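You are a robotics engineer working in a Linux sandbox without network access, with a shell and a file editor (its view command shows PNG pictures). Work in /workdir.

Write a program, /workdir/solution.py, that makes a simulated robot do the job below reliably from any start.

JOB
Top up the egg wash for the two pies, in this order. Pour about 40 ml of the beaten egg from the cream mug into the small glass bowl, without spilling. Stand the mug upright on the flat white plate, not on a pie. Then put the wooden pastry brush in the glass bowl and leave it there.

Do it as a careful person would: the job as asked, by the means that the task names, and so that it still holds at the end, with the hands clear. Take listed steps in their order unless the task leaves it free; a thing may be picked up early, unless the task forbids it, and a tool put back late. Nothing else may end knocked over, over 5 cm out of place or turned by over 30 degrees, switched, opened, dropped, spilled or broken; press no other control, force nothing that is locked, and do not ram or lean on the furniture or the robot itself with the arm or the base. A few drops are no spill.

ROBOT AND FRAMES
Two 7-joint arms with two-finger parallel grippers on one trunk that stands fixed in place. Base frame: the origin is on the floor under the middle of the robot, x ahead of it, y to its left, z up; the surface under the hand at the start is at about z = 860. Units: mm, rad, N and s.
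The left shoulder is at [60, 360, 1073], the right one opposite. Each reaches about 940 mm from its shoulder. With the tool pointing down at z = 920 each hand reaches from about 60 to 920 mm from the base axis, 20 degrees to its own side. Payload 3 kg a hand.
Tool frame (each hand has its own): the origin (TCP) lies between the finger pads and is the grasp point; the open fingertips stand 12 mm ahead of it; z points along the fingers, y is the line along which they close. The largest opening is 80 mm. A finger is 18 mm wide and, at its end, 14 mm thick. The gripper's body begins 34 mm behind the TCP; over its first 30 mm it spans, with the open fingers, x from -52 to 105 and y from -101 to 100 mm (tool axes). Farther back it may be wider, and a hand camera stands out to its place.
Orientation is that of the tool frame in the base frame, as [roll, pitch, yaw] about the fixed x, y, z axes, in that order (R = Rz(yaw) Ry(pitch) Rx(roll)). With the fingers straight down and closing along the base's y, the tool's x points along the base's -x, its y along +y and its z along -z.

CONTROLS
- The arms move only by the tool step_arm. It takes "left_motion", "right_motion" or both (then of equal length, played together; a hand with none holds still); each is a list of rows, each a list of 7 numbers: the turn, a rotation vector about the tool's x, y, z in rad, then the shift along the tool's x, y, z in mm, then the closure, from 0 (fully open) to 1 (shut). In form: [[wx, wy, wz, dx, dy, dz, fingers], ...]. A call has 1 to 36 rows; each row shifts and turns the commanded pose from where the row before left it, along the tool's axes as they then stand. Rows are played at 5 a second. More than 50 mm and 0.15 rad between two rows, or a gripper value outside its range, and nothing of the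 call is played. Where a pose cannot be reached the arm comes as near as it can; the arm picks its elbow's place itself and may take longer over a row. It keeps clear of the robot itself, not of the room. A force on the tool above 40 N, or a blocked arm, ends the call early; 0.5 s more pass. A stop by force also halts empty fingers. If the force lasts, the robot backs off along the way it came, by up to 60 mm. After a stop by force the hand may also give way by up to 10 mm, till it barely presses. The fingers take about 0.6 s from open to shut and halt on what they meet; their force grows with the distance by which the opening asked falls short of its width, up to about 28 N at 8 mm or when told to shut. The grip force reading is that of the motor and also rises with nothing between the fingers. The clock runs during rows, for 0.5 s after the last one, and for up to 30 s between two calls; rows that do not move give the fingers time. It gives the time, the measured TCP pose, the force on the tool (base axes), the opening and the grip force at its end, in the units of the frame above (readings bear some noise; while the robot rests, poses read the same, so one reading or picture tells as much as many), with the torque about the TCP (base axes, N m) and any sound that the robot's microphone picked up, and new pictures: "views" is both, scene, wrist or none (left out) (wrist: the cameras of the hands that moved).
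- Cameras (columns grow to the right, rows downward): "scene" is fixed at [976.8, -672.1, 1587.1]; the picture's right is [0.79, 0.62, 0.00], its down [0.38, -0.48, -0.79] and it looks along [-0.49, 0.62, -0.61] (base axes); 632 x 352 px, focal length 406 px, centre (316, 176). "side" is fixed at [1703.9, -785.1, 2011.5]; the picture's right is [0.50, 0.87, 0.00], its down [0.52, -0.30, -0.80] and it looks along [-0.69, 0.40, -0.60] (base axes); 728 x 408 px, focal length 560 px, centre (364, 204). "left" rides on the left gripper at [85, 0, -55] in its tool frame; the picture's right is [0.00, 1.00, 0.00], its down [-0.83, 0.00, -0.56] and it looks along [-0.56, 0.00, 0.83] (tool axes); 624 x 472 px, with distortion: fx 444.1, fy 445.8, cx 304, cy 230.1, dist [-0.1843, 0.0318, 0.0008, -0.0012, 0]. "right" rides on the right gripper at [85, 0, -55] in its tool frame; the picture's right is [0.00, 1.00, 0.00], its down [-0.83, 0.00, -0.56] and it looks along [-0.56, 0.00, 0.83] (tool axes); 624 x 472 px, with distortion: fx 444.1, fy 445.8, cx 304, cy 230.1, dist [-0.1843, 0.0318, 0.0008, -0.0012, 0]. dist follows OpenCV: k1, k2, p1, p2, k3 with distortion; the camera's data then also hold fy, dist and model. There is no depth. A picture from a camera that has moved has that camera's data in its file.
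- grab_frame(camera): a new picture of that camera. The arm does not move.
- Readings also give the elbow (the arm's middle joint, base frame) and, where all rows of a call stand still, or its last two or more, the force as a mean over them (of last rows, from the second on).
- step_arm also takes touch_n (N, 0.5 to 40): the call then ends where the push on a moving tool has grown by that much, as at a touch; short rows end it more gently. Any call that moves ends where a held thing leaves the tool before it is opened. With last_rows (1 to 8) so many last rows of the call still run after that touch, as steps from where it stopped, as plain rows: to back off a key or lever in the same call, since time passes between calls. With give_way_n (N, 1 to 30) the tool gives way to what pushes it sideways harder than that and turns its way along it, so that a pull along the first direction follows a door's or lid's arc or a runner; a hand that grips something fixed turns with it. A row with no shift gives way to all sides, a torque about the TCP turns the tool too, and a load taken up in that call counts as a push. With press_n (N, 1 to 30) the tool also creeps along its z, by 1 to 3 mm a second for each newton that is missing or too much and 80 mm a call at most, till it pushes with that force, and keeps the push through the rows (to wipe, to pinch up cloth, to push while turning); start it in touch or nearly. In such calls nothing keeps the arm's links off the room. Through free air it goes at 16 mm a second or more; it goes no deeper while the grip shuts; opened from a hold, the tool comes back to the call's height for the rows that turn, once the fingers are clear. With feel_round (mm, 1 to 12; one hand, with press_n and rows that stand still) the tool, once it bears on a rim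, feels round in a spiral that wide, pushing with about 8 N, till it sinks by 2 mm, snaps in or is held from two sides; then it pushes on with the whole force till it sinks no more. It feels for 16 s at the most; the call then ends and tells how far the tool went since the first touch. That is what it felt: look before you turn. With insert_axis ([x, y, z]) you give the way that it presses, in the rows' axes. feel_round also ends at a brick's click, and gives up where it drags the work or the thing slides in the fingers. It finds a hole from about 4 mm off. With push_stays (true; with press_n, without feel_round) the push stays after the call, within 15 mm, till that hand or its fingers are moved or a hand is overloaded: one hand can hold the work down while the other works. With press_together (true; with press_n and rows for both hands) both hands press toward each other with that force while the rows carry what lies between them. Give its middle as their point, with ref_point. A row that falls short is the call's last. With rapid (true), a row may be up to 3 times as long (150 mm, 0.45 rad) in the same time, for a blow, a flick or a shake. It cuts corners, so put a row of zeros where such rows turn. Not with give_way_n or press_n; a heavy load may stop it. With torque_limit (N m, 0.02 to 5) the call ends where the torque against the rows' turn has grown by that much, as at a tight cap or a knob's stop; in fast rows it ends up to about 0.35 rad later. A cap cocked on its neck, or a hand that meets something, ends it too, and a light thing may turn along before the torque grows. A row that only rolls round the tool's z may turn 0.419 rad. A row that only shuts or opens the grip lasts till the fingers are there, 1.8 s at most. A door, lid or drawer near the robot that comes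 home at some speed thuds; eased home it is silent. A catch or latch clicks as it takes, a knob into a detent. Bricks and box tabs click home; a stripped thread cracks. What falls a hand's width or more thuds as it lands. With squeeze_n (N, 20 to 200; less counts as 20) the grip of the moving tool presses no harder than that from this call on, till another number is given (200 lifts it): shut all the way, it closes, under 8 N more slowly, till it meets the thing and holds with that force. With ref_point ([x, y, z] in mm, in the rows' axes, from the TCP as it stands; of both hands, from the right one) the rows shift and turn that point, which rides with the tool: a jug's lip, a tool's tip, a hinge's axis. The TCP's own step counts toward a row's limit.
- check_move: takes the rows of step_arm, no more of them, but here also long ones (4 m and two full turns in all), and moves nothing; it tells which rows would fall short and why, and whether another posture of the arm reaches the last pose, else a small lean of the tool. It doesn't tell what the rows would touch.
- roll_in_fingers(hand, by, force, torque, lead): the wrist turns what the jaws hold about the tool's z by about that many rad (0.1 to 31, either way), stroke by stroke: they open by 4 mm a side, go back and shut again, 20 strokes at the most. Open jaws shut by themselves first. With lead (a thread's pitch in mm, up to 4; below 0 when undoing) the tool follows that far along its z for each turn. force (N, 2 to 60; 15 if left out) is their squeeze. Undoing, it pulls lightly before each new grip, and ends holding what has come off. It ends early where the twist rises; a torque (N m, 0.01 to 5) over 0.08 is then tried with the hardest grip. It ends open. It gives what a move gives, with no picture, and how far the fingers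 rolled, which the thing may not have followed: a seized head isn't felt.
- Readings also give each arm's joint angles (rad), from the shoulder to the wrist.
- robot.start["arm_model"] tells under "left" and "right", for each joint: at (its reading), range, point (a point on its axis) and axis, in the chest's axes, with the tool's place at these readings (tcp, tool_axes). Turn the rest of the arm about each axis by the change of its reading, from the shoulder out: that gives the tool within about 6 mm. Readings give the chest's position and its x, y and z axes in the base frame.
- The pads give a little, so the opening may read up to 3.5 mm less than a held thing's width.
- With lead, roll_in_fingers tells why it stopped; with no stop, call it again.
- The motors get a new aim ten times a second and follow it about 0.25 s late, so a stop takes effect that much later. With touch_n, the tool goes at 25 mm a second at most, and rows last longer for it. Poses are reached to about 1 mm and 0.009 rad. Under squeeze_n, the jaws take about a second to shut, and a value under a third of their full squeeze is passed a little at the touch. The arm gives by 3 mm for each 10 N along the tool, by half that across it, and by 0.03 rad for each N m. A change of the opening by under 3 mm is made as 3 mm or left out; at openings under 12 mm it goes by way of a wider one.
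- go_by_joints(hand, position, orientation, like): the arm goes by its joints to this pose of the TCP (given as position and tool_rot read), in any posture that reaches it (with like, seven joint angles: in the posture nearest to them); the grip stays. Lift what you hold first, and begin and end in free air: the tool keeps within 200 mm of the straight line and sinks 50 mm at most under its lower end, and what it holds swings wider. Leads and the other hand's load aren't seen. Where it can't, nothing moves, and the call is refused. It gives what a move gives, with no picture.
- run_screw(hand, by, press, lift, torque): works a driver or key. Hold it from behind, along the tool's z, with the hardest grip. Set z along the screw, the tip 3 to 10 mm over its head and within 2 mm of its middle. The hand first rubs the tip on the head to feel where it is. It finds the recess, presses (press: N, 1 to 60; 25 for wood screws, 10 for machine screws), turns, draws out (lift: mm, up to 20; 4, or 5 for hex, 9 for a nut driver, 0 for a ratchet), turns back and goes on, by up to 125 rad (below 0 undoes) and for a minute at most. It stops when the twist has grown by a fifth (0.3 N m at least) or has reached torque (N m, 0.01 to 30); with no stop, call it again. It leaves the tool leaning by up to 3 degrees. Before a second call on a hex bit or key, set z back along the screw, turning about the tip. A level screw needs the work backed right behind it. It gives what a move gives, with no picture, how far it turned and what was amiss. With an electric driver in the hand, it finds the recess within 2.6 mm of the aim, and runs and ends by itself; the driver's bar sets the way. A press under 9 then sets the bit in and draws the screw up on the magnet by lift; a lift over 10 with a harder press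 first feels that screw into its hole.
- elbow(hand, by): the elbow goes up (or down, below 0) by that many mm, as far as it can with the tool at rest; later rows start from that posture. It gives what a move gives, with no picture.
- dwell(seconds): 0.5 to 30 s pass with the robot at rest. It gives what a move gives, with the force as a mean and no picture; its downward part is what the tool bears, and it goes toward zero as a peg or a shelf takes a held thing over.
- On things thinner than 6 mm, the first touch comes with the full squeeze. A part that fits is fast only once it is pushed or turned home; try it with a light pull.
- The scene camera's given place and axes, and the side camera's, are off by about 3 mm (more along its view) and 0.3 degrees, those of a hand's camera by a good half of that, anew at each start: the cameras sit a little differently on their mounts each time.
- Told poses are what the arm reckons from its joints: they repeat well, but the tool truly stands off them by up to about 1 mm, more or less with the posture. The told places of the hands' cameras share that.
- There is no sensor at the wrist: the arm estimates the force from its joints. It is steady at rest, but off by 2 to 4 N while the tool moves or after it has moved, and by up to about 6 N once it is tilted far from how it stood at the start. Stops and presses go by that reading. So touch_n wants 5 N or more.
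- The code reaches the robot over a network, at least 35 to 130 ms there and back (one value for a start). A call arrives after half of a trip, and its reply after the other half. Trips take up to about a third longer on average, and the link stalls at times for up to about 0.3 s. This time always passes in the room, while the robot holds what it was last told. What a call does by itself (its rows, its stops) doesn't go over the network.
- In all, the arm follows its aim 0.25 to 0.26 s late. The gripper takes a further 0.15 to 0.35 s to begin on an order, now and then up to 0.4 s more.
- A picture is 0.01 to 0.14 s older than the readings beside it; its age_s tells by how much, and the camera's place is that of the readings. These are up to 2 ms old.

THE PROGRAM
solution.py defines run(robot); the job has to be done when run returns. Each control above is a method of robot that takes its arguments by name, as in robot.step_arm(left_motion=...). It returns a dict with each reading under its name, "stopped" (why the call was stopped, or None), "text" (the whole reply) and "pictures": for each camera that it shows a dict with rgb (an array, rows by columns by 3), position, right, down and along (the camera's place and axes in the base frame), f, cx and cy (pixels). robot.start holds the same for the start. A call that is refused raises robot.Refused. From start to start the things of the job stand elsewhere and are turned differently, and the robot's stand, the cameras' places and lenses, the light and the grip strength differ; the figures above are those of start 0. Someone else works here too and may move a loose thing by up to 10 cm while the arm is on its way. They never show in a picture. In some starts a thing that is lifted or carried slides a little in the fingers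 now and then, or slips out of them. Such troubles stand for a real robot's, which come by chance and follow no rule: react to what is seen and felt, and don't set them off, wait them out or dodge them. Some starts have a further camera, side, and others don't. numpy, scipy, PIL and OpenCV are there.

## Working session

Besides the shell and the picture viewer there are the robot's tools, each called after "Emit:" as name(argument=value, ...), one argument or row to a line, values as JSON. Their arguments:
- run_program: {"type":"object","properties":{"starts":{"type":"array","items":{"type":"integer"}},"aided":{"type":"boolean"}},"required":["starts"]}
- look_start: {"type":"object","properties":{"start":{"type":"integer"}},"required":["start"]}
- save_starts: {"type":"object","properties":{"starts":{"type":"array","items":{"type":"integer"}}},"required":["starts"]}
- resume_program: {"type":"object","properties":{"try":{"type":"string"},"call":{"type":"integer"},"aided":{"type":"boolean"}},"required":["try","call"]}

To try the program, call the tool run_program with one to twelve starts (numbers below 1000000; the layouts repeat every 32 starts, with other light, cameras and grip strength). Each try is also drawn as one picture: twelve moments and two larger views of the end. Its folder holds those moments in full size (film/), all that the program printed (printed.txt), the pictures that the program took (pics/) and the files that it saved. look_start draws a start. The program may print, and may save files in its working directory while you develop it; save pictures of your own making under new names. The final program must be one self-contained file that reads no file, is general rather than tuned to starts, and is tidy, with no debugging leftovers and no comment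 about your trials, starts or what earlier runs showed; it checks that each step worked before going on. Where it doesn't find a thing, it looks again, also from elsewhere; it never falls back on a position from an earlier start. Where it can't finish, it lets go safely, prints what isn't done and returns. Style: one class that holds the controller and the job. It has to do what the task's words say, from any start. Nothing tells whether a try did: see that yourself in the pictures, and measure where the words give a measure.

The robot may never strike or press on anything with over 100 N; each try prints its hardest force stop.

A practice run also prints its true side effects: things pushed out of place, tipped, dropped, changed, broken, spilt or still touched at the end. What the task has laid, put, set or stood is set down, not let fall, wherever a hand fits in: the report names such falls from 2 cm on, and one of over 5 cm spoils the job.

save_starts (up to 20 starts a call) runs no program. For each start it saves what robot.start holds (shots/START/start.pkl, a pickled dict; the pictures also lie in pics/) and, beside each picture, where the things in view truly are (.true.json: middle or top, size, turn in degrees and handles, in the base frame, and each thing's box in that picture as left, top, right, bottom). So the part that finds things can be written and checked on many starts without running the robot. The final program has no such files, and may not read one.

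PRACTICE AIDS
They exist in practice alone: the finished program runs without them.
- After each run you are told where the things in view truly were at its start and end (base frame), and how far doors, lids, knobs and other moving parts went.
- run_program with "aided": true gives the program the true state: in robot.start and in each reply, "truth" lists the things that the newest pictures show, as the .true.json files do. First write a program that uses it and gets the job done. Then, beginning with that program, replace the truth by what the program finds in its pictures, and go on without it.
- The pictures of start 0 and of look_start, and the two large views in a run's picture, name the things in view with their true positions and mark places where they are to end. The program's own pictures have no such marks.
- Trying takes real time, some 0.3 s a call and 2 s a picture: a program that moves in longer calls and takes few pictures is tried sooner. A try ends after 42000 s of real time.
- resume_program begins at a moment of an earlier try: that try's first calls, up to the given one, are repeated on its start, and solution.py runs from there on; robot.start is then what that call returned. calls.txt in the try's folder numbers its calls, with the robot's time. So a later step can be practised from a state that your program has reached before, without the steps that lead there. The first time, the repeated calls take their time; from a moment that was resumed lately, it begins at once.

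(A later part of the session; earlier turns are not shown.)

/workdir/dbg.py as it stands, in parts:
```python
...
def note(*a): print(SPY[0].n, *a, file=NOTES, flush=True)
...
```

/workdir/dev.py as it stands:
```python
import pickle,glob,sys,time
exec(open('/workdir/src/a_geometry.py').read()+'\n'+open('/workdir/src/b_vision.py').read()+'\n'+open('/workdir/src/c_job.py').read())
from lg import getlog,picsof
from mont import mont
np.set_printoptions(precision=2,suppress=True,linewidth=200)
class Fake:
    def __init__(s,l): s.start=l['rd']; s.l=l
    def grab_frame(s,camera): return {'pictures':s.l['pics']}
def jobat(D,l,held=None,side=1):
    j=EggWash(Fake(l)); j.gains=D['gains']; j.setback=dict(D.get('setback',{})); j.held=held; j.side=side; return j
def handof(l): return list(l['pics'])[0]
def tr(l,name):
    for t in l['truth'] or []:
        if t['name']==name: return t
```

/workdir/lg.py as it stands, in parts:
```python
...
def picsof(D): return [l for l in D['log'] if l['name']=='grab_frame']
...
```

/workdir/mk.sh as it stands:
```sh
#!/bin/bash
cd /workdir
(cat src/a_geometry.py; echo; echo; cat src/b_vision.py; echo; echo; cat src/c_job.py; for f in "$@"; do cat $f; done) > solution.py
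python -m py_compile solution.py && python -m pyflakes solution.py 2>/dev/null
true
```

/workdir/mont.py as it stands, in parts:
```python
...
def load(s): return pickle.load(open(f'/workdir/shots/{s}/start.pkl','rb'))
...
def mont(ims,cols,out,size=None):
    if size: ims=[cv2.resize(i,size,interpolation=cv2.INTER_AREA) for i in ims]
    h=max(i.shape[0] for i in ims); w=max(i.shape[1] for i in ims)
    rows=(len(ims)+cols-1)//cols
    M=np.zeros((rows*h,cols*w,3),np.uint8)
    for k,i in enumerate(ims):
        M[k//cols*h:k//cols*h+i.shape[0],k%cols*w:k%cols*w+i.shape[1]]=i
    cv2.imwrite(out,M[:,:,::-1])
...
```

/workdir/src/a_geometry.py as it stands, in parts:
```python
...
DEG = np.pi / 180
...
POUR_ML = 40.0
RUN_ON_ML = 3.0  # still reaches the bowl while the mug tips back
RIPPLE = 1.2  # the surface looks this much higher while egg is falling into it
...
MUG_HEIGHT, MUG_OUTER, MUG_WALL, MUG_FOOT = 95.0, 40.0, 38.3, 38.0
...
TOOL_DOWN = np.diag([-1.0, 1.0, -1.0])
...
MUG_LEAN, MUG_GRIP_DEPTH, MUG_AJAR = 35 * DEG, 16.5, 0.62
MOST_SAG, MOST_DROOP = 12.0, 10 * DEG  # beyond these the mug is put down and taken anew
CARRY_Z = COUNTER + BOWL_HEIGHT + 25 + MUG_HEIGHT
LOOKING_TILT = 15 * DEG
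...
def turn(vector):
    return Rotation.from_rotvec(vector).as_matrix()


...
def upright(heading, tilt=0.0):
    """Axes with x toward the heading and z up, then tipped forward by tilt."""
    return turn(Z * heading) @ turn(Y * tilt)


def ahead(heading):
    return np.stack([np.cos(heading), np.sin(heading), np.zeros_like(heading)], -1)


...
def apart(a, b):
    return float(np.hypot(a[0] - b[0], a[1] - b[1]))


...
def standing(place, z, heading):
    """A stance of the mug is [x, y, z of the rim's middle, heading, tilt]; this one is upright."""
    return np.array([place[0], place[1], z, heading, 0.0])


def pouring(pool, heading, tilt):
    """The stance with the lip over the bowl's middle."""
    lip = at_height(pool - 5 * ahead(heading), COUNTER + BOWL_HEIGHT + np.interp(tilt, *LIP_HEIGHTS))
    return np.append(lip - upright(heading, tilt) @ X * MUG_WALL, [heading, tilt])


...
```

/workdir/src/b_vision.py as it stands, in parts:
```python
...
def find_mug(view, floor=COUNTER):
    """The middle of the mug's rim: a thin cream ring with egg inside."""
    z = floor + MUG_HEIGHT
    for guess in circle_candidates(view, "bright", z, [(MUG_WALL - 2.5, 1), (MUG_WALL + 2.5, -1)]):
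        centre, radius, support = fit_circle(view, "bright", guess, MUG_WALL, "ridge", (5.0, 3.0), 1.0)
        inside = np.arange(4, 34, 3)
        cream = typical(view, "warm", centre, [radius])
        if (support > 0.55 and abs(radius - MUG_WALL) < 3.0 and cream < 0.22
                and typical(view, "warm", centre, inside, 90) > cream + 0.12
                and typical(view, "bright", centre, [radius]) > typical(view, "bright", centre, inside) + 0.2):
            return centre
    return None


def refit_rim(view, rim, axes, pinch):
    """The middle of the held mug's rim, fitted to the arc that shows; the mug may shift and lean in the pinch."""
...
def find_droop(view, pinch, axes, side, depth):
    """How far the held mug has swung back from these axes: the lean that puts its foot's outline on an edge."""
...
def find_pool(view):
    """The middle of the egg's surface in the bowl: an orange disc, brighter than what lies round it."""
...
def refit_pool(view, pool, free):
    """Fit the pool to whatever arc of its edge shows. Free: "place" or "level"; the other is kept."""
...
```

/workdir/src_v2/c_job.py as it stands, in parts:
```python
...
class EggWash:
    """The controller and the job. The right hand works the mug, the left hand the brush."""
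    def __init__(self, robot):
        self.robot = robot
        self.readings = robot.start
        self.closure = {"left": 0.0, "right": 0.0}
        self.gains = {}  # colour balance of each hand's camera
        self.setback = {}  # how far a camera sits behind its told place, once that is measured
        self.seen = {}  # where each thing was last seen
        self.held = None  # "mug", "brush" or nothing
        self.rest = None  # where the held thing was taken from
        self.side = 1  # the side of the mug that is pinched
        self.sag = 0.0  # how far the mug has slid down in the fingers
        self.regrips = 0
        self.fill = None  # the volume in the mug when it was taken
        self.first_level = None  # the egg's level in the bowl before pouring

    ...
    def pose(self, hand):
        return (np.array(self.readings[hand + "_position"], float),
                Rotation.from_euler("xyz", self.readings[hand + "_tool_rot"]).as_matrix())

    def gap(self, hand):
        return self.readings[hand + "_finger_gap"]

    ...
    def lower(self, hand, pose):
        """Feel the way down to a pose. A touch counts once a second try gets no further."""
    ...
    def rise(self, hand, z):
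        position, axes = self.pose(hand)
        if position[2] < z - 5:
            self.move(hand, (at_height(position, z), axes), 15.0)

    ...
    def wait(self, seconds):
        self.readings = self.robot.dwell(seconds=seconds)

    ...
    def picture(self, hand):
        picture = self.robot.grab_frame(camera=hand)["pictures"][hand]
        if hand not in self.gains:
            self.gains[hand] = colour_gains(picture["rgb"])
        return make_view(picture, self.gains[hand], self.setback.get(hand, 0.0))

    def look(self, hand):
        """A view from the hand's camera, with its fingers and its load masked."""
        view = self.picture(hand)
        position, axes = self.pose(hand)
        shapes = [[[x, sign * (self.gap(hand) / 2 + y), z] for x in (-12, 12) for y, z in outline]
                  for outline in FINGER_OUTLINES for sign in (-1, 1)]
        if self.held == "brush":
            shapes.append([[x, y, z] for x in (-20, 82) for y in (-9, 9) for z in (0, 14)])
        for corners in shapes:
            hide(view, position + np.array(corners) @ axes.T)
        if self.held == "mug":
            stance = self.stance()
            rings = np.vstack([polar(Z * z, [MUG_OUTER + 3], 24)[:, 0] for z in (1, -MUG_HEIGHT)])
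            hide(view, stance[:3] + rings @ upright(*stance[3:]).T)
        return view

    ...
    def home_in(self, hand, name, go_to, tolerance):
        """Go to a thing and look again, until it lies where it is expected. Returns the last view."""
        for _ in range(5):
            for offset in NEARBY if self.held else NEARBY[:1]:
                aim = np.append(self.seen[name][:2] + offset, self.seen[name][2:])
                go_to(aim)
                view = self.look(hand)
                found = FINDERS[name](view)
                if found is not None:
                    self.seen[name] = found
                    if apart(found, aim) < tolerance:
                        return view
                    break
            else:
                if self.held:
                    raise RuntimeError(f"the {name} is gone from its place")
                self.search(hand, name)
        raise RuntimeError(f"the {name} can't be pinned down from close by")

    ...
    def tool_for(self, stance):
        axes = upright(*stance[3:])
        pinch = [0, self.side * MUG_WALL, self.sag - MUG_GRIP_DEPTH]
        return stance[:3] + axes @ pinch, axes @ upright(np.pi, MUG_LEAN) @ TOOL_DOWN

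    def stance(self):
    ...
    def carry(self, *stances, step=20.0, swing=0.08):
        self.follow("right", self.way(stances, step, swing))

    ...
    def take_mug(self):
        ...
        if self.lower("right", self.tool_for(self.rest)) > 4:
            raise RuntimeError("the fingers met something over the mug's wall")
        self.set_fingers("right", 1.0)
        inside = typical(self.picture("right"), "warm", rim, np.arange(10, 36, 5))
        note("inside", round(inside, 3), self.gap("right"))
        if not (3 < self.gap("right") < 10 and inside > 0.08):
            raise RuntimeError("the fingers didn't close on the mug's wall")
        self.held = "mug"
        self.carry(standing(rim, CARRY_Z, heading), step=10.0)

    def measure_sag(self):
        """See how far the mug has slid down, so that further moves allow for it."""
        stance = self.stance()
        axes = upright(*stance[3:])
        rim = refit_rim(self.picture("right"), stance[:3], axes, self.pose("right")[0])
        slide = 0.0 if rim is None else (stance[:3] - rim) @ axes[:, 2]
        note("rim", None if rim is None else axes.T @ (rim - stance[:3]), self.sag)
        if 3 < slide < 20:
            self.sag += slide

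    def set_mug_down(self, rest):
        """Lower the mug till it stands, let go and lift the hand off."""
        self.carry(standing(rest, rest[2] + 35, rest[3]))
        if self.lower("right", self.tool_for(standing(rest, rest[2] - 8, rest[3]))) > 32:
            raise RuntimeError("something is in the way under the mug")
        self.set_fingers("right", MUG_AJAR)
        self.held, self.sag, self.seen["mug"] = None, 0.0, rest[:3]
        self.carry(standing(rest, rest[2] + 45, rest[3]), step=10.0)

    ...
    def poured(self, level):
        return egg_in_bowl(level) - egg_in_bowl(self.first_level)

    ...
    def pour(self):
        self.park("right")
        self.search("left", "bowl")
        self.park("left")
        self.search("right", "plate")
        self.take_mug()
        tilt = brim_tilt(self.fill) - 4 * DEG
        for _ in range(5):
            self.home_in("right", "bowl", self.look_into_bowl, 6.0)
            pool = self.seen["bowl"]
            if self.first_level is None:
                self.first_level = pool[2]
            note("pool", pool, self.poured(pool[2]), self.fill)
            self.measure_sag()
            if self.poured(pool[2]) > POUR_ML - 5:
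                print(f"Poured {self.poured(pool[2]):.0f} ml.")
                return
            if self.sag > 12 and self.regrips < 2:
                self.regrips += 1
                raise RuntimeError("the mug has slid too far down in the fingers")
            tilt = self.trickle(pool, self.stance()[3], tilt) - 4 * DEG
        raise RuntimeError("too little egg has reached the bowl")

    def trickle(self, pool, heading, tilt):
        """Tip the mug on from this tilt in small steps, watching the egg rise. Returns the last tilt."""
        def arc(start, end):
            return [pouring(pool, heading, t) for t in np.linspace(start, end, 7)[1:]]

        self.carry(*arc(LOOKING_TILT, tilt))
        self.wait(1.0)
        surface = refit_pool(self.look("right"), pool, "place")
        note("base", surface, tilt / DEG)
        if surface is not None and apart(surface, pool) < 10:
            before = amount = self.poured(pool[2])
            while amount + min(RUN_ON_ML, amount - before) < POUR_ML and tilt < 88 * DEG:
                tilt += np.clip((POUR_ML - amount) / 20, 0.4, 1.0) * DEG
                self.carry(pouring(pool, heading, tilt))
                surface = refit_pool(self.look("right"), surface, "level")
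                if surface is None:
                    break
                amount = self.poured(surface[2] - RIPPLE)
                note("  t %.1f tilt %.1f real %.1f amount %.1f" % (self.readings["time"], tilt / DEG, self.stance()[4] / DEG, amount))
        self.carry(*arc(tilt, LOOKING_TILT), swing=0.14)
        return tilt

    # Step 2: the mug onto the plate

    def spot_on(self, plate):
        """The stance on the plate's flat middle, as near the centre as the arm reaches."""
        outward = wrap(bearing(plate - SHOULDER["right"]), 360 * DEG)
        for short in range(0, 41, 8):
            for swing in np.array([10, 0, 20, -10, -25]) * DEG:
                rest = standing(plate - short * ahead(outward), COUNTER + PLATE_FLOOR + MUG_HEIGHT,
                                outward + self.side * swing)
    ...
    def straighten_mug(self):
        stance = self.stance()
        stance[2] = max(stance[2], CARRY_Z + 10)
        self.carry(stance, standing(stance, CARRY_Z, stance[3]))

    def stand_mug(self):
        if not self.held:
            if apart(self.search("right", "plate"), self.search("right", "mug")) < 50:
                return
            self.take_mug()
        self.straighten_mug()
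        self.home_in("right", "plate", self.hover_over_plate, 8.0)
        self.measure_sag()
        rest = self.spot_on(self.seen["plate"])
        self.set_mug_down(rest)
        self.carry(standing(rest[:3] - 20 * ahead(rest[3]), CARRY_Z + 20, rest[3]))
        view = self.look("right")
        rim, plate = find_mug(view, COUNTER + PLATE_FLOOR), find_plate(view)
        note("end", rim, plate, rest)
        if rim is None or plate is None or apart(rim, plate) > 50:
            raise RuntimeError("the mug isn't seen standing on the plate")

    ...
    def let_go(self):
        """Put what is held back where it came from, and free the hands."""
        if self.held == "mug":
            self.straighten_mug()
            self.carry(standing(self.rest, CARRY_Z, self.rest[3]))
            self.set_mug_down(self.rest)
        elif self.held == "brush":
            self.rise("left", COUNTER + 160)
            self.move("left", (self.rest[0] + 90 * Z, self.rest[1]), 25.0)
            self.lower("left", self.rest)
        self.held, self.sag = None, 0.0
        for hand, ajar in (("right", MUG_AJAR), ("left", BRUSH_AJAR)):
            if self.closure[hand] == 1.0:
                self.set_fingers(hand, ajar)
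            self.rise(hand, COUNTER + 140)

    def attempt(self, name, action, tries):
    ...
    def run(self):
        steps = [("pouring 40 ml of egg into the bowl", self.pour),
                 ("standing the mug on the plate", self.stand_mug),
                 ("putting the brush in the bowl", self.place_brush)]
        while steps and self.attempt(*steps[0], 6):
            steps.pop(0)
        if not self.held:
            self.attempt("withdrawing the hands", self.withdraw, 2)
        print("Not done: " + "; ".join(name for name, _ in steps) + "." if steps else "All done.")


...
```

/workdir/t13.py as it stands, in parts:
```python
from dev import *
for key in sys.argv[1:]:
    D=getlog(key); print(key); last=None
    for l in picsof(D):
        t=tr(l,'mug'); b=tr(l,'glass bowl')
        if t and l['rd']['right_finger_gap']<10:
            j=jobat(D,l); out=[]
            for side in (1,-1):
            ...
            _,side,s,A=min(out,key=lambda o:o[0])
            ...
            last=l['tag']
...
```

```bash
cd /workdir && python - <<'EOF'
p='src/b_vision.py'; s=open(p).read()
s=s.replace("if (support > 0.55 and abs(radius - MUG_WALL) < 3.0","if (support > 0.7 and abs(radius - MUG_WALL) < 3.0")
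open(p,'w').write(s)
p='src/c_job.py'; s=open(p).read()
def rep(a,b):
    global s
    assert s.count(a)==1,(a,s.count(a))
    s=s.replace(a,b)
rep("        self.regrips = 0\n","        self.droop = 0.0  # how far it has swung back about the pinch\n")
rep('''        view = self.picture(hand)
        position, axes = self.pose(hand)
''','''        view = self.picture(hand)
        if self.held == "mug":
            self.measure_droop(view)
        position, axes = self.pose(hand)
''')
rep("axes @ upright(np.pi, MUG_LEAN) @ TOOL_DOWN\n","axes @ upright(np.pi, MUG_LEAN - self.droop) @ TOOL_DOWN\n")
rep('''        self.carry(standing(rim, CARRY_Z, heading), step=10.0)

''','''        self.carry(standing(rim, CARRY_Z, heading), step=10.0)
        self.check_grip()

''')
a=s.index("    def measure_sag(self):"); b=s.index("    def set_mug_down")
s=s[:a]+'''    def measure_sag(self, view):
        """See how far the mug has slid down, so that further moves allow for it."""
        stance = self.stance()
        axes = upright(*stance[3:])
        rim = refit_rim(view, stance[:3], axes, self.pose("right")[0])
        slide = 0.0 if rim is None else (stance[:3] - rim) @ axes[:, 2]
        note("rim", None if rim is None else axes.T @ (rim - stance[:3]), self.sag, self.droop / DEG)
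        if 3 < slide < 40 - self.sag:
            self.sag += slide

    def measure_droop(self, view):
        """See how far the mug has swung back, so that further moves allow for it."""
        axes = upright(*self.stance()[3:]) @ turn(Y * self.droop)
        droop = find_droop(view, self.pose("right")[0], axes, self.side, MUG_GRIP_DEPTH - self.sag)
        if droop is not None and abs(droop - self.droop) > 4 * DEG:
            self.droop = droop
            note("droop", droop / DEG)

    def check_grip(self):
        view = self.picture("right")
        self.measure_sag(view)
        self.measure_droop(view)
        if self.sag > MOST_SAG or self.droop > MOST_DROOP or self.gap("right") < 4.5:
            raise RuntimeError("the mug has slid too far in the fingers")

'''+s[b:]
rep('''        self.carry(standing(rest, rest[2] + 35, rest[3]))
        if self.lower("right", self.tool_for(standing(rest, rest[2] - 8, rest[3]))) > 32:''','''        self.carry(standing(rest, rest[2] + 40, rest[3]))
        if self.lower("right", self.tool_for(standing(rest, rest[2] - 10, rest[3]))) > 42:''')
rep('''        self.held, self.sag, self.seen["mug"] = None, 0.0, rest[:3]
''','''        self.held, self.sag, self.droop, self.seen["mug"] = None, 0.0, 0.0, rest[:3]
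''')
rep("        for _ in range(5):\n            self.home_in(\"right\", \"bowl\"","        for _ in range(6):\n            self.home_in(\"right\", \"bowl\"")
rep('''            self.measure_sag()
            if self.poured''','''            if self.poured''')
rep('''            if self.sag > 12 and self.regrips < 2:
                self.regrips += 1
                raise RuntimeError("the mug has slid too far down in the fingers")
''','''            self.check_grip()
''')
a=s.index("    def trickle("); b=s.index("    # Step 2")
s=s[:a]+'''    def trickle(self, pool, heading, tilt):
        """Tip the hand on from this tilt in small steps, watching the egg rise. Returns the last tilt."""
        def arc(start, end):
            return [pouring(pool, heading, t) for t in np.linspace(start, end, 7)[1:]]

        self.carry(*arc(LOOKING_TILT, tilt - self.droop))
        self.wait(1.0)
        surface = refit_pool(self.look("right"), pool, "place")
        note("base", surface, tilt / DEG)
        if surface is not None and apart(surface, pool) < 10:
            before = amount = self.poured(pool[2])
            while (amount + min(RUN_ON_ML, amount - before) < POUR_ML
                   and tilt - self.droop < 88 * DEG and self.droop <= MOST_DROOP):
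                tilt += np.clip((POUR_ML - amount) / 20, 0.4, 1.0) * DEG
                self.carry(pouring(pool, heading, tilt - self.droop))
                surface = refit_pool(self.look("right"), surface, "level")
                if surface is None:
                    break
                amount = self.poured(surface[2] - RIPPLE)
                note("  t %.1f tilt %.1f real %.1f amount %.1f" % (self.readings["time"], tilt / DEG, self.stance()[4] / DEG, amount))
        self.carry(*arc(tilt - self.droop, LOOKING_TILT), swing=0.14)
        return tilt

'''+s[b:]
rep('''        self.measure_sag()
        rest = self.spot_on''','''        self.measure_sag(self.picture("right"))
        rest = self.spot_on''')
rep('''            self.straighten_mug()
            self.carry(standing(self.rest, CARRY_Z, self.rest[3]))
            self.set_mug_down(self.rest)''','''            if apart(self.stance(), self.rest) > 30:
                self.straighten_mug()
                self.carry(standing(self.rest, CARRY_Z, self.rest[3]))
            self.set_mug_down(self.rest)''')
rep("        self.held, self.sag = None, 0.0\n","        self.held, self.sag, self.droop = None, 0.0, 0.0\n")
rep("self.attempt(*steps[0], 6)","self.attempt(*steps[0], 8)")
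open(p,'w').write(s)
EOF
./mk.sh dbg.py; python t17.py '025_*' '022_*' 2>&1 | head -1
```

```text
(37.3, 86) 54 0 mean 1.3 sd 1.2 max 3.3
```

Emit:
run_program(
  starts=[28,45,44,16],
  aided=true,
)

```text
start 28: the program ran to its end; ended at 139 s after 128 calls; force stops 0; side effects: none; picture: runs/026_start28/film.png
truly, at the start (base frame, mm): mug middle [362.0, -301.0, 907.0], turned 82.0 degrees; glass bowl middle [471.0, 167.0, 887.0], turned 90.0 degrees; side plate middle [768.0, 55.0, 870.0], turned 102.0 degrees; pastry brush middle [371.0, 51.0, 869.0], turned -87.0 degrees; rolling pin middle [659.0, 280.0, 881.0], turned -15.0 degrees; meat pie middle [547.0, -242.0, 881.0], turned 90.0 degrees; flour bag middle [627.0, -471.0, 946.0], turned 134.0 degrees; fork middle [491.0, 259.0, 866.0], turned -38.0 degrees; frying pan middle [721.0, 595.0, 903.0], turned 70.0 degrees; meat pie middle [548.0, -22.0, 881.0], turned 90.0 degrees
truly, at the end (base frame, mm): mug middle [769.0, 45.0, 914.0], turned -63.0 degrees; glass bowl middle [471.0, 167.0, 887.0], turned 90.0 degrees; side plate middle [768.0, 55.0, 870.0], turned 102.0 degrees; pastry brush middle [471.0, 215.0, 919.0], turned -90.0 degrees; flour bag middle [627.0, -471.0, 946.0], turned 134.0 degrees; meat pie middle [547.0, -242.0, 881.0], turned 90.0 degrees; dough ball middle [588.0, -583.0, 884.0]; fork middle [491.0, 259.0, 866.0], turned -38.0 degrees
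Poured 38 ml.
All done.

start 45: the program ran to its end; ended at 131 s after 120 calls; force stops 0; side effects: none; picture: runs/026_start45/film.png
truly, at the start (base frame, mm): mug middle [377.0, -314.0, 907.0], turned 144.0 degrees; glass bowl middle [471.0, 117.0, 887.0], turned 90.0 degrees; side plate middle [830.0, -150.0, 870.0], turned -7.0 degrees; pastry brush middle [371.0, 1.0, 869.0], turned -87.0 degrees; rolling pin middle [659.0, 230.0, 881.0], turned -15.0 degrees; meat pie middle [547.0, -292.0, 881.0], turned 90.0 degrees; fork middle [491.0, 209.0, 866.0], turned -38.0 degrees; flour bag middle [627.0, -521.0, 946.0], turned 134.0 degrees; meat pie middle [548.0, -72.0, 881.0], turned 90.0 degrees; frying pan middle [721.0, 545.0, 903.0], turned 70.0 degrees
truly, at the end (base frame, mm): mug middle [837.0, -163.0, 914.0], turned -68.0 degrees; glass bowl middle [471.0, 117.0, 887.0], turned 90.0 degrees; side plate middle [830.0, -150.0, 870.0], turned -7.0 degrees; pastry brush middle [472.0, 165.0, 919.0], turned -91.0 degrees; flour bag middle [627.0, -521.0, 946.0], turned 134.0 degrees; meat pie middle [547.0, -292.0, 881.0], turned 90.0 degrees; dough ball middle [588.0, -633.0, 884.0]
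Poured 42 ml.
All done.

start 44: the program ran to its end; ended at 183 s after 157 calls; force stops 0; side effects: none; picture: runs/026_start44/film.png
truly, at the start (base frame, mm): mug middle [339.0, -182.0, 907.0], turned -96.0 degrees; glass bowl middle [421.0, 117.0, 887.0], turned 90.0 degrees; side plate middle [878.0, -92.0, 870.0], turned 24.0 degrees; pastry brush middle [321.0, 1.0, 869.0], turned -87.0 degrees; meat pie middle [497.0, -292.0, 881.0], turned 90.0 degrees; flour bag middle [577.0, -521.0, 946.0], turned 134.0 degrees; meat pie middle [498.0, -72.0, 881.0], turned 90.0 degrees; rolling pin middle [609.0, 230.0, 881.0], turned -15.0 degrees; fork middle [441.0, 209.0, 866.0], turned -38.0 degrees; pastry trimmings middle [662.0, -606.0, 876.0]; dough ball middle [538.0, -633.0, 884.0]
truly, at the end (base frame, mm): mug middle [879.0, -77.0, 914.0], turned 103.0 degrees; glass bowl middle [421.0, 117.0, 887.0], turned 90.0 degrees; side plate middle [878.0, -92.0, 870.0], turned 24.0 degrees; pastry brush middle [423.0, 166.0, 919.0], turned -91.0 degrees; flour bag middle [577.0, -521.0, 946.0], turned 134.0 degrees; meat pie middle [497.0, -292.0, 881.0], turned 90.0 degrees; dough ball middle [538.0, -633.0, 884.0]; frying pan middle [671.0, 545.0, 903.0], turned 70.0 degrees; fork middle [441.0, 209.0, 866.0], turned -38.0 degrees
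Trouble with pouring 40 ml of egg into the bowl: the mug has slid too far in the fingers.
Poured 43 ml.
All done.

start 16: the program ran to its end; ended at 127 s after 113 calls; force stops 0; side effects: none; picture: runs/026_start16/film.png
truly, at the start (base frame, mm): mug middle [383.0, -198.0, 907.0], turned -73.0 degrees; glass bowl middle [471.0, 117.0, 887.0], turned 90.0 degrees; side plate middle [799.0, -87.0, 870.0], turned -109.0 degrees; pastry brush middle [371.0, 1.0, 869.0], turned -87.0 degrees; meat pie middle [547.0, -292.0, 881.0], turned 90.0 degrees; fork middle [491.0, 209.0, 866.0], turned -38.0 degrees; rolling pin middle [659.0, 230.0, 881.0], turned -15.0 degrees; flour bag middle [627.0, -521.0, 946.0], turned 134.0 degrees; meat pie middle [548.0, -72.0, 881.0], turned 90.0 degrees; frying pan middle [721.0, 545.0, 903.0], turned 70.0 degrees; dough ball middle [588.0, -633.0, 884.0]
truly, at the end (base frame, mm): mug middle [798.0, -71.0, 914.0], turned 103.0 degrees; glass bowl middle [471.0, 117.0, 887.0], turned 90.0 degrees; side plate middle [799.0, -87.0, 870.0], turned -109.0 degrees; pastry brush middle [473.0, 164.0, 919.0], turned -90.0 degrees; flour bag middle [627.0, -521.0, 946.0], turned 134.0 degrees; meat pie middle [547.0, -292.0, 881.0], turned 90.0 degrees; dough ball middle [588.0, -633.0, 884.0]
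Poured 41 ml.
All done.
```

```bash
cd /workdir && python ev.py 026; grep -h droop runs/026_*/notes.txt; python t13.py 026_start28 026_start44
```

```text
== runs/026_start16
   14 setback 1.3675106482593635 
   23 rim [ 5.2  1.3 -1.9] 0.0 0.0 
   28 pool [471.  116.5 880.8] 0.0 96.09052530273094 
   29 rim [ 2.  -0.6  0.9] 0.0 0.0 
   71 pool [471.3 116.5 888.4] 41.45494399999794 96.09052530273094  tilt 73.7 real 73.4 amount 37.4
   76 rim [ 2.4 -0.8  0.6] 0.0 0.0  tilt 73.7 real 73.4 amount 37.4
== runs/026_start28
  slide 28 pour/home_in/look mug [-1.02 -2.44  5.58] 7 5.5
   14 setback 0.45374111643263393 
   23 rim [2.  3.8 1. ] 0.0 0.0 
   28 pool [470.8 169.1 880.8] 0.0 107.33424618640404 
   29 rim [ 0.5  4.4 -4.4] 0.0 9.0 
   86 pool [471.8 169.2 887.8] 38.08586399999813 107.33424618640404  tilt 79.1 real 66.2 amount 36.9
   91 rim [ 0.6  4.9 -1.3] 4.385375005484962 13.0  tilt 79.1 real 66.2 amount 36.9
== runs/026_start44
  slide 28 pour/home_in/look mug [-0.99  0.63  9.19] 7 6.0
   14 setback -2.6611821419904476 
   23 rim [ 4.4 -3.6 -2.9] 0.0 0.0 
   28 pool [424.  117.2 880.7] 0.0 89.59511655273046 
   29 rim [ 4.8 -0.8 -6.4] 0.0 11.0 
   63 rim [ 4.7 -3.7 -1.4] 0.0 0.0 
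   68 pool [423.9 117.3 880.8] 0.08984999999992027 89.37146923121234 
   69 rim [ 3.9 -0.9  0.9] 0.0 0.0 
   115 pool [424.2 117.2 888.6] 42.861473999998125 89.37146923121234  tilt 76.1 real 66.5 amount 39.1
   120 rim [ 4.8 -1.1 -2.1] 0.0 4.0 
== runs/026_start45
  slide 37 pour/trickle/look mug [-1.59 -0.67  6.15] 56 6.3
   14 setback 0.08528399172264167 
   23 rim [ 3.7  2.1 -0.9] 0.0 0.0 
   27 pool [470.9 116.5 880.8] 0.0 106.50778105758211 
   28 rim [ 2.1  1.9 -4.4] 0.0 4.5 
   78 pool [470.6 116.7 888.5] 42.11183399999807 106.50778105758211  tilt 75.1 real 70.5 amount 38.7
   83 rim [ 1.4  1.8 -2.4] 4.400066109625452 4.5  tilt 75.1 real 70.5 amount 38.7
28 droop 9.0
80 droop 13.0
28 droop 11.0
100 droop 5.0
110 droop 9.5
115 droop 4.0
27 droop 4.5
026_start28
21 23.9 pour/take_mug 1 cmd -0 true 0 off [  0. -16.   0.] gap 6.1 42.7 [471.0, 167.0]
23 26.3 ur/take_mug/check_grip 1 cmd 0 true 2 off [ -1. -14.  -1.] gap 6.1 41.9 [471.0, 167.0]
28 37.4 pour/home_in/look 1 cmd 15 true 7 off [  2. -14.  -5.] gap 5.5 42.3 [471.0, 167.0]
29 37.4 pour/check_grip 1 cmd 15 true 7 off [  2. -14.  -5.] gap 5.5 42.3 [471.0, 167.0]
32 43.0 pour/trickle/look 1 cmd 56 true 48 off [  3. -14.  -5.] gap 5.5 42.3 [471.0, 167.0]
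36 45.1 pour/trickle/look 1 cmd 58 true 50 off [  3. -14.  -5.] gap 5.5 41.9 [471.0, 167.0]
48 51.1 pour/trickle/look 1 cmd 64 true 55 off [  3. -14.  -5.] gap 5.5 41.7 [471.0, 167.0]
60 57.4 pour/trickle/look 1 cmd 71 true 62 off [  3. -14.  -5.] gap 5.5 42.2 [471.0, 167.0]
72 63.3 pour/trickle/look 1 cmd 76 true 68 off [  3. -14.  -5.] gap 5.5 42.3 [471.0, 167.0]
86 73.8 pour/home_in/look 1 cmd 27 true 19 off [  3. -14.  -5.] gap 5.5 42.1 [471.0, 167.0]
90 80.9 stand_mug/home_in/look 1 cmd 13 true 3 off [  4. -13.  -6.] gap 5.4 42.2 [471.0, 167.0]
91 80.9 stand_mug 1 cmd 13 true 3 off [  4. -13.  -6.] gap 5.4 42.2 [471.0, 167.0]
026_start44
21 22.3 pour/take_mug -1 cmd -0 true 0 off [ 2. 16. -1.] gap 6.3 41.0 [421.0, 117.0]
23 24.6 ur/take_mug/check_grip -1 cmd -0 true 2 off [ 2. 15. -2.] gap 6.3 40.9 [421.0, 117.0]
28 36.0 pour/home_in/look -1 cmd 15 true 7 off [ 6. 15. -9.] gap 6.0 40.9 [421.0, 117.0]
29 36.0 pour/check_grip -1 cmd 15 true 7 off [ 6. 15. -9.] gap 6.0 40.9 [421.0, 117.0]
61 80.6 pour/take_mug -1 cmd -0 true 0 off [ 2. 16. -0.] gap 6.3 41.3 [421.0, 117.0]
63 82.9 ur/take_mug/check_grip -1 cmd 0 true 2 off [ 2. 14. -1.] gap 6.3 41.3 [421.0, 117.0]
68 94.5 pour/home_in/look -1 cmd 15 true 15 off [ 1. 15. -2.] gap 6.3 40.4 [421.0, 117.0]
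69 94.5 pour/check_grip -1 cmd 15 true 15 off [ 1. 15. -2.] gap 6.3 40.4 [421.0, 117.0]
72 99.4 pour/trickle/look -1 cmd 60 true 60 off [ 1. 15. -2.] gap 6.3 40.4 [421.0, 117.0]
84 104.4 pour/trickle/look -1 cmd 65 true 65 off [ 2. 16. -2.] gap 6.3 41.3 [421.0, 117.0]
96 109.4 pour/trickle/look -1 cmd 72 true 71 off [ 2. 15. -2.] gap 6.3 41.1 [421.0, 117.0]
108 114.5 pour/trickle/look -1 cmd 76 true 76 off [ 2. 15. -2.] gap 6.3 41.1 [421.0, 117.0]
115 120.7 pour/home_in/look -1 cmd 24 true 24 off [ 2. 15. -1.] gap 6.3 40.7 [421.0, 117.0]
119 128.8 stand_mug/home_in/look -1 cmd 4 true 2 off [ 3. 15. -5.] gap 6.1 41.4 [421.0, 117.0]
120 128.8 stand_mug -1 cmd 4 true 2 off [ 3. 15. -5.] gap 6.1 41.4 [421.0, 117.0]
```

```bash
cd /workdir && cat > t19.py <<'EOF'
from dev import *
ims=[]
for run in sorted(glob.glob('runs/026_*')+glob.glob('runs/025_*')+glob.glob('runs/022_*')):
    D=pickle.load(open(run+'/log.pkl','rb'))
    P=[l for l in picsof(D) if l['tag']=='place_brush/look']
    H=[l for l in picsof(D) if l['tag']=='place_brush/home_in/look']
    if not P: continue
    pool=find_pool(jobat(D,H[-1],'brush').look('left'))
    out=[]
    for l in P:
        v=jobat(D,l,'brush').look('left')
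        a=refit_pool(v,pool,'place'); b=find_pool(v)
        out+=[None if a is None else round(apart(a,pool),1),None if b is None else round(apart(b,pool),1), [refit_pool(v,pool+o,'place') is not None for o in (25*X,-25*X,25*Y,-25*Y)].count(True)]
        if len(ims)<6: ims.append(l['pics']['left']['rgb'])
    print(run,out)
mont(ims,3,'v/a.png',None)
EOF
python t19.py
```

```text
runs/022_start30 [None, None, 0, None, None, 0]
runs/022_start31 [None, None, 0, None, None, 0]
runs/022_start32 [None, None, 0, None, None, 0]
runs/022_start33 [None, None, 0, None, None, 0]
runs/022_start36 [None, None, 0, None, None, 0]
runs/022_start38 [None, None, 0, None, None, 0]
runs/022_start39 [None, None, 0, None, None, 0]
runs/022_start40 [None, None, 0, None, None, 0]
runs/022_start41 [None, None, 0, None, None, 0]
runs/022_start42 [None, None, 0, None, None, 0]
runs/022_start43 [None, None, 0, None, None, 0]
runs/025_start16 [None, None, 0, None, None, 0]
runs/025_start37 [None, None, 0, None, None, 0]
runs/025_start38 [None, None, 0, None, None, 0]
runs/025_start39 [None, None, 0, None, None, 0]
runs/025_start44 [None, None, 0, None, None, 0]
runs/025_start45 [None, None, 0, None, None, 0]
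runs/025_start46 [None, None, 0, None, None, 0]
runs/026_start16 [None, None, 0, None, None, 0]
runs/026_start28 [None, None, 0, None, None, 0]
runs/026_start44 [None, None, 0, None, None, 0]
runs/026_start45 [None, None, 0, None, None, 0]
```

View /workdir/v/a.png

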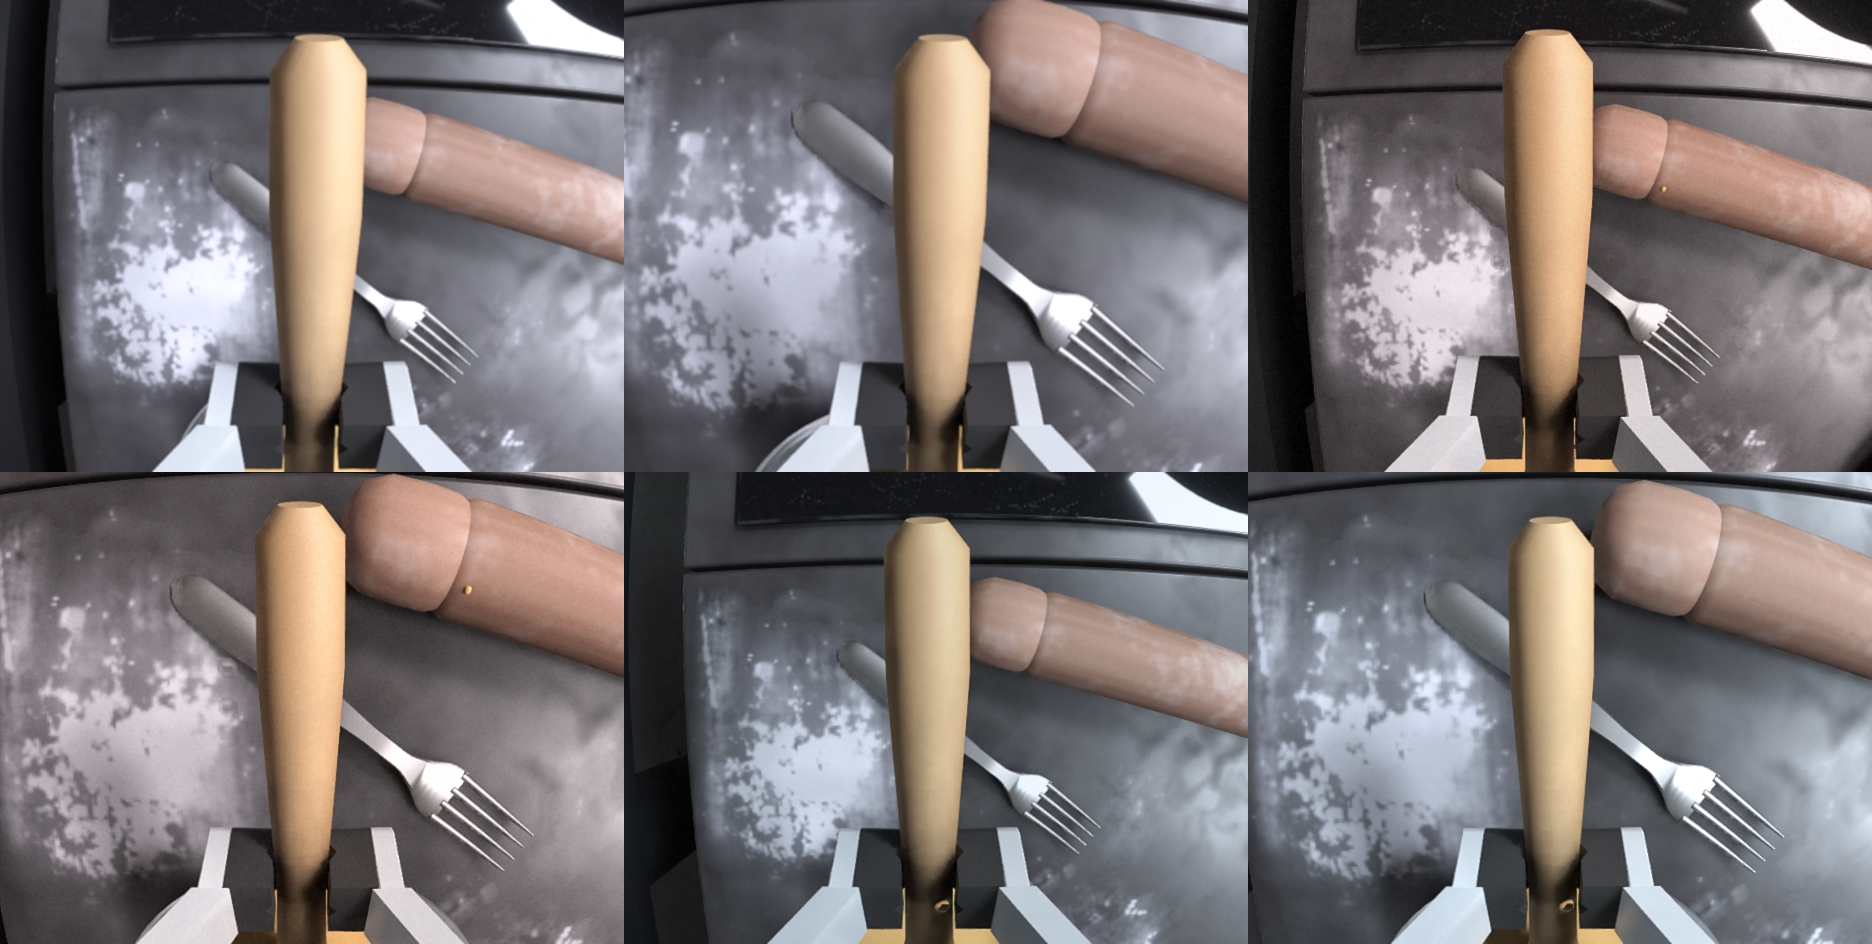

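```bash
cd /workdir && cat > dbg2.py <<'EOF'

_search = EggWash.search
_done = set()
import random
def fake_search(self, hand, name):
    found = _search(self, hand, name)
    key = (hand, name, self.first_level is None)
    if key not in _done:
        _done.add(key)
        a = random.uniform(0, 6.28)
        self.seen[name] = found.copy(); self.seen[name][:2] += 100 * ahead(np.array(a))[:2]
        print('fake', key, round(a / DEG))
    return self.seen[name]
EggWash.search = fake_search
_hover = EggWash.hover_over_bowl
def fake_hover(self, pool):
    if 'drop' not in _done:
        _done.add('drop')
        self.robot.step_arm(left_motion=[[0,0,0,0,0,0,0.5]]*3)
    _hover(self, pool)
EggWash.hover_over_bowl = fake_hover
EOF
./mk.sh dbg.py dbg2.py
```

```text
(no output)
```

Emit:
run_program(
  starts=[47,48,49,50,51,52],
  aided=true,
)

```text
start 47: the program ran to its end; ended at 171 s after 148 calls; force stops 0; side effects: none; picture: runs/027_start47/film.png
truly, at the start (base frame, mm): mug middle [333.0, -270.0, 907.0], turned 37.0 degrees; glass bowl middle [421.0, 117.0, 887.0], turned 90.0 degrees; side plate middle [754.0, -186.0, 870.0], turned 108.0 degrees; pastry brush middle [321.0, 1.0, 869.0], turned -87.0 degrees; rolling pin middle [609.0, 230.0, 881.0], turned -15.0 degrees; meat pie middle [497.0, -292.0, 881.0], turned 90.0 degrees; fork middle [441.0, 209.0, 866.0], turned -38.0 degrees; meat pie middle [498.0, -72.0, 881.0], turned 90.0 degrees; flour bag middle [577.0, -521.0, 946.0], turned 134.0 degrees
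truly, at the end (base frame, mm): mug middle [743.0, -175.0, 914.0], turned 115.0 degrees; glass bowl middle [421.0, 117.0, 887.0], turned 90.0 degrees; side plate middle [754.0, -186.0, 870.0], turned 108.0 degrees; pastry brush middle [422.0, 165.0, 919.0], turned -90.0 degrees; flour bag middle [577.0, -521.0, 946.0], turned 134.0 degrees; meat pie middle [497.0, -292.0, 881.0], turned 90.0 degrees; dough ball middle [538.0, -633.0, 884.0]; frying pan middle [671.0, 545.0, 903.0], turned 70.0 degrees; fork middle [441.0, 209.0, 866.0], turned -38.0 degrees
fake ('left', 'bowl', True) 103
fake ('right', 'plate', True) 150
fake ('right', 'mug', True) 310
Poured 40 ml.
fake ('left', 'bowl', False) 71
fake ('left', 'brush', False) 335
Trouble with putting the brush in the bowl: the brush slipped out of the fingers.
All done.

start 48: the program ran to its end; ended at 270 s after 229 calls; force stops 0; side effects: none; picture: runs/027_start48/film.png
truly, at the start (base frame, mm): mug middle [383.0, -198.0, 907.0], turned -73.0 degrees; glass bowl middle [471.0, 117.0, 887.0], turned 90.0 degrees; side plate middle [799.0, -87.0, 870.0], turned -109.0 degrees; pastry brush middle [371.0, 1.0, 869.0], turned -87.0 degrees; rolling pin middle [659.0, 230.0, 881.0], turned -15.0 degrees; fork middle [491.0, 209.0, 866.0], turned -38.0 degrees; frying pan middle [721.0, 545.0, 903.0], turned 70.0 degrees; meat pie middle [547.0, -292.0, 881.0], turned 90.0 degrees; flour bag middle [627.0, -521.0, 946.0], turned 134.0 degrees; meat pie middle [548.0, -72.0, 881.0], turned 90.0 degrees; hob power key middle [864.0, 492.0, 866.0], slid to -0.0 (shut 0.0, open 2.0)
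truly, at the end (base frame, mm): mug middle [795.0, -74.0, 914.0], turned 113.0 degrees; glass bowl middle [471.0, 117.0, 887.0], turned 90.0 degrees; side plate middle [799.0, -87.0, 870.0], turned -109.0 degrees; pastry brush middle [472.0, 165.0, 919.0], turned -90.0 degrees; flour bag middle [627.0, -521.0, 946.0], turned 134.0 degrees; meat pie middle [547.0, -292.0, 881.0], turned 90.0 degrees; dough ball middle [588.0, -633.0, 884.0]
truly, parts that move: hob power key slides from 0 (shut) to 2 (open) mm: -0 at the start, -0 to -0 on the way, -0 at the end
fake ('left', 'bowl', True) 190
fake ('right', 'plate', True) 141
fake ('right', 'mug', True) 171
Trouble with pouring 40 ml of egg into the bowl: the mug has slid too far in the fingers.
fake ('left', 'bowl', False) 186
fake ('right', 'plate', False) 290
fake ('right', 'mug', False) 287
Poured 40 ml.
fake ('left', 'brush', False) 78
Trouble with putting the brush in the bowl: the brush slipped out of the fingers.
All done.

start 49: the program ran to its end; ended at 159 s after 150 calls; force stops 0; side effects: none; picture: runs/027_start49/film.png
truly, at the start (base frame, mm): mug middle [271.0, -208.0, 907.0], turned 178.0 degrees; glass bowl middle [371.0, 117.0, 887.0], turned 90.0 degrees; side plate middle [764.0, -22.0, 870.0], turned -38.0 degrees; pastry brush middle [271.0, 1.0, 869.0], turned -87.0 degrees; meat pie middle [447.0, -292.0, 881.0], turned 90.0 degrees; flour bag middle [527.0, -521.0, 946.0], turned 134.0 degrees; meat pie middle [448.0, -72.0, 881.0], turned 90.0 degrees; rolling pin middle [559.0, 230.0, 881.0], turned -15.0 degrees; fork middle [391.0, 209.0, 866.0], turned -38.0 degrees; frying pan middle [621.0, 545.0, 903.0], turned 70.0 degrees; pastry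 trimmings middle [612.0, -606.0, 876.0]
truly, at the end (base frame, mm): mug middle [771.0, -33.0, 914.0], turned -59.0 degrees; glass bowl middle [371.0, 117.0, 887.0], turned 90.0 degrees; side plate middle [764.0, -22.0, 870.0], turned -38.0 degrees; pastry brush middle [372.0, 164.0, 919.0], turned -91.0 degrees; flour bag middle [527.0, -521.0, 946.0], turned 134.0 degrees; meat pie middle [447.0, -292.0, 881.0], turned 90.0 degrees; frying pan middle [621.0, 545.0, 903.0], turned 70.0 degrees; dough ball middle [488.0, -633.0, 884.0]; fork middle [391.0, 209.0, 866.0], turned -38.0 degrees
fake ('left', 'bowl', True) 32
fake ('right', 'plate', True) 211
fake ('right', 'mug', True) 167
Poured 42 ml.
fake ('left', 'bowl', False) 55
fake ('left', 'brush', False) 357
Trouble with putting the brush in the bowl: the brush slipped out of the fingers.
All done.

start 50: the program ran to its end; ended at 177 s after 175 calls; force stops 0; side effects: none; picture: runs/027_start50/film.png
truly, at the start (base frame, mm): mug middle [372.0, -235.0, 907.0], turned 173.0 degrees; glass bowl middle [471.0, 117.0, 887.0], turned 90.0 degrees; side plate middle [910.0, -13.0, 870.0], turned -174.0 degrees; pastry brush middle [371.0, 1.0, 869.0], turned -87.0 degrees; meat pie middle [547.0, -292.0, 881.0], turned 90.0 degrees; rolling pin middle [659.0, 230.0, 881.0], turned -15.0 degrees; meat pie middle [548.0, -72.0, 881.0], turned 90.0 degrees; fork middle [491.0, 209.0, 866.0], turned -38.0 degrees; flour bag middle [627.0, -521.0, 946.0], turned 134.0 degrees; frying pan middle [721.0, 545.0, 903.0], turned 70.0 degrees
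truly, at the end (base frame, mm): mug middle [903.0, -35.0, 914.0], turned -56.0 degrees; glass bowl middle [471.0, 117.0, 887.0], turned 90.0 degrees; side plate middle [910.0, -13.0, 870.0], turned -174.0 degrees; pastry brush middle [472.0, 165.0, 919.0], turned -91.0 degrees; flour bag middle [627.0, -521.0, 946.0], turned 134.0 degrees; meat pie middle [547.0, -292.0, 881.0], turned 90.0 degrees; dough ball middle [588.0, -633.0, 884.0]
fake ('left', 'bowl', True) 342
fake ('right', 'plate', True) 152
fake ('right', 'mug', True) 238
Poured 42 ml.
fake ('left', 'bowl', False) 136
fake ('left', 'brush', False) 174
Trouble with putting the brush in the bowl: the brush slipped out of the fingers.
All done.

start 51: the program ran to its end; ended at 203 s after 216 calls; force stops 0; side effects: none; picture: runs/027_start51/film.png
truly, at the start (base frame, mm): mug middle [340.0, -198.0, 907.0], turned 115.0 degrees; glass bowl middle [421.0, 117.0, 887.0], turned 90.0 degrees; side plate middle [845.0, -67.0, 870.0], turned -82.0 degrees; pastry brush middle [321.0, 1.0, 869.0], turned -87.0 degrees; rolling pin middle [609.0, 230.0, 881.0], turned -15.0 degrees; meat pie middle [497.0, -292.0, 881.0], turned 90.0 degrees; fork middle [441.0, 209.0, 866.0], turned -38.0 degrees; frying pan middle [671.0, 545.0, 903.0], turned 70.0 degrees; flour bag middle [577.0, -521.0, 946.0], turned 134.0 degrees; meat pie middle [498.0, -72.0, 881.0], turned 90.0 degrees; hob power key middle [814.0, 492.0, 866.0], slid to -0.0 (shut 0.0, open 2.0)
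truly, at the end (base frame, mm): mug middle [828.0, -86.0, 914.0], turned -83.0 degrees; glass bowl middle [421.0, 117.0, 887.0], turned 90.0 degrees; side plate middle [845.0, -67.0, 870.0], turned -82.0 degrees; pastry brush middle [422.0, 165.0, 919.0], turned -90.0 degrees; flour bag middle [577.0, -521.0, 946.0], turned 134.0 degrees; meat pie middle [497.0, -292.0, 881.0], turned 90.0 degrees; dough ball middle [538.0, -633.0, 884.0]; frying pan middle [671.0, 545.0, 903.0], turned 70.0 degrees; fork middle [441.0, 209.0, 866.0], turned -38.0 degrees
truly, parts that move: hob power key slides from 0 (shut) to 2 (open) mm: -0 at the start, -0 to -0 on the way, -0 at the end
fake ('left', 'bowl', True) 176
fake ('right', 'plate', True) 29
fake ('right', 'mug', True) 123
Poured 38 ml.
fake ('left', 'bowl', False) 42
fake ('left', 'brush', False) 76
Trouble with putting the brush in the bowl: the brush slipped out of the fingers.
All done.

start 52: the program ran to its end; ended at 393 s after 351 calls; force stops 0; side effects: none; picture: runs/027_start52/film.png
truly, at the start (base frame, mm): mug middle [386.0, -179.0, 907.0], turned 62.0 degrees; glass bowl middle [471.0, 167.0, 887.0], turned 90.0 degrees; side plate middle [914.0, -20.0, 870.0], turned 12.0 degrees; pastry brush middle [371.0, 51.0, 869.0], turned -87.0 degrees; meat pie middle [547.0, -242.0, 881.0], turned 90.0 degrees; flour bag middle [627.0, -471.0, 946.0], turned 134.0 degrees; rolling pin middle [659.0, 280.0, 881.0], turned -15.0 degrees; fork middle [491.0, 259.0, 866.0], turned -38.0 degrees; meat pie middle [548.0, -22.0, 881.0], turned 90.0 degrees; dough ball middle [588.0, -583.0, 884.0]
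truly, at the end (base frame, mm): mug middle [907.0, -38.0, 914.0], turned -51.0 degrees; glass bowl middle [471.0, 167.0, 887.0], turned 90.0 degrees; side plate middle [914.0, -20.0, 870.0], turned 12.0 degrees; pastry brush middle [470.0, 214.0, 919.0], turned -90.0 degrees; flour bag middle [627.0, -471.0, 946.0], turned 134.0 degrees; meat pie middle [547.0, -242.0, 881.0], turned 90.0 degrees; dough ball middle [588.0, -583.0, 884.0]; fork middle [491.0, 259.0, 866.0], turned -38.0 degrees
fake ('left', 'bowl', True) 121
fake ('right', 'plate', True) 135
fake ('right', 'mug', True) 37
Trouble with pouring 40 ml of egg into the bowl: the mug has slid too far in the fingers.
fake ('left', 'bowl', False) 84
fake ('right', 'plate', False) 76
fake ('right', 'mug', False) 187
Trouble with pouring 40 ml of egg into the bowl: the mug has slid too far in the fingers.
Trouble with pouring 40 ml of egg into the bowl: the mug has slid too far in the fingers.
Trouble with pouring 40 ml of egg into the bowl: the mug has slid too far in the fingers.
Poured 45 ml.
fake ('left', 'brush', False) 293
Trouble with putting the brush in the bowl: the brush slipped out of the fingers.
All done.
```

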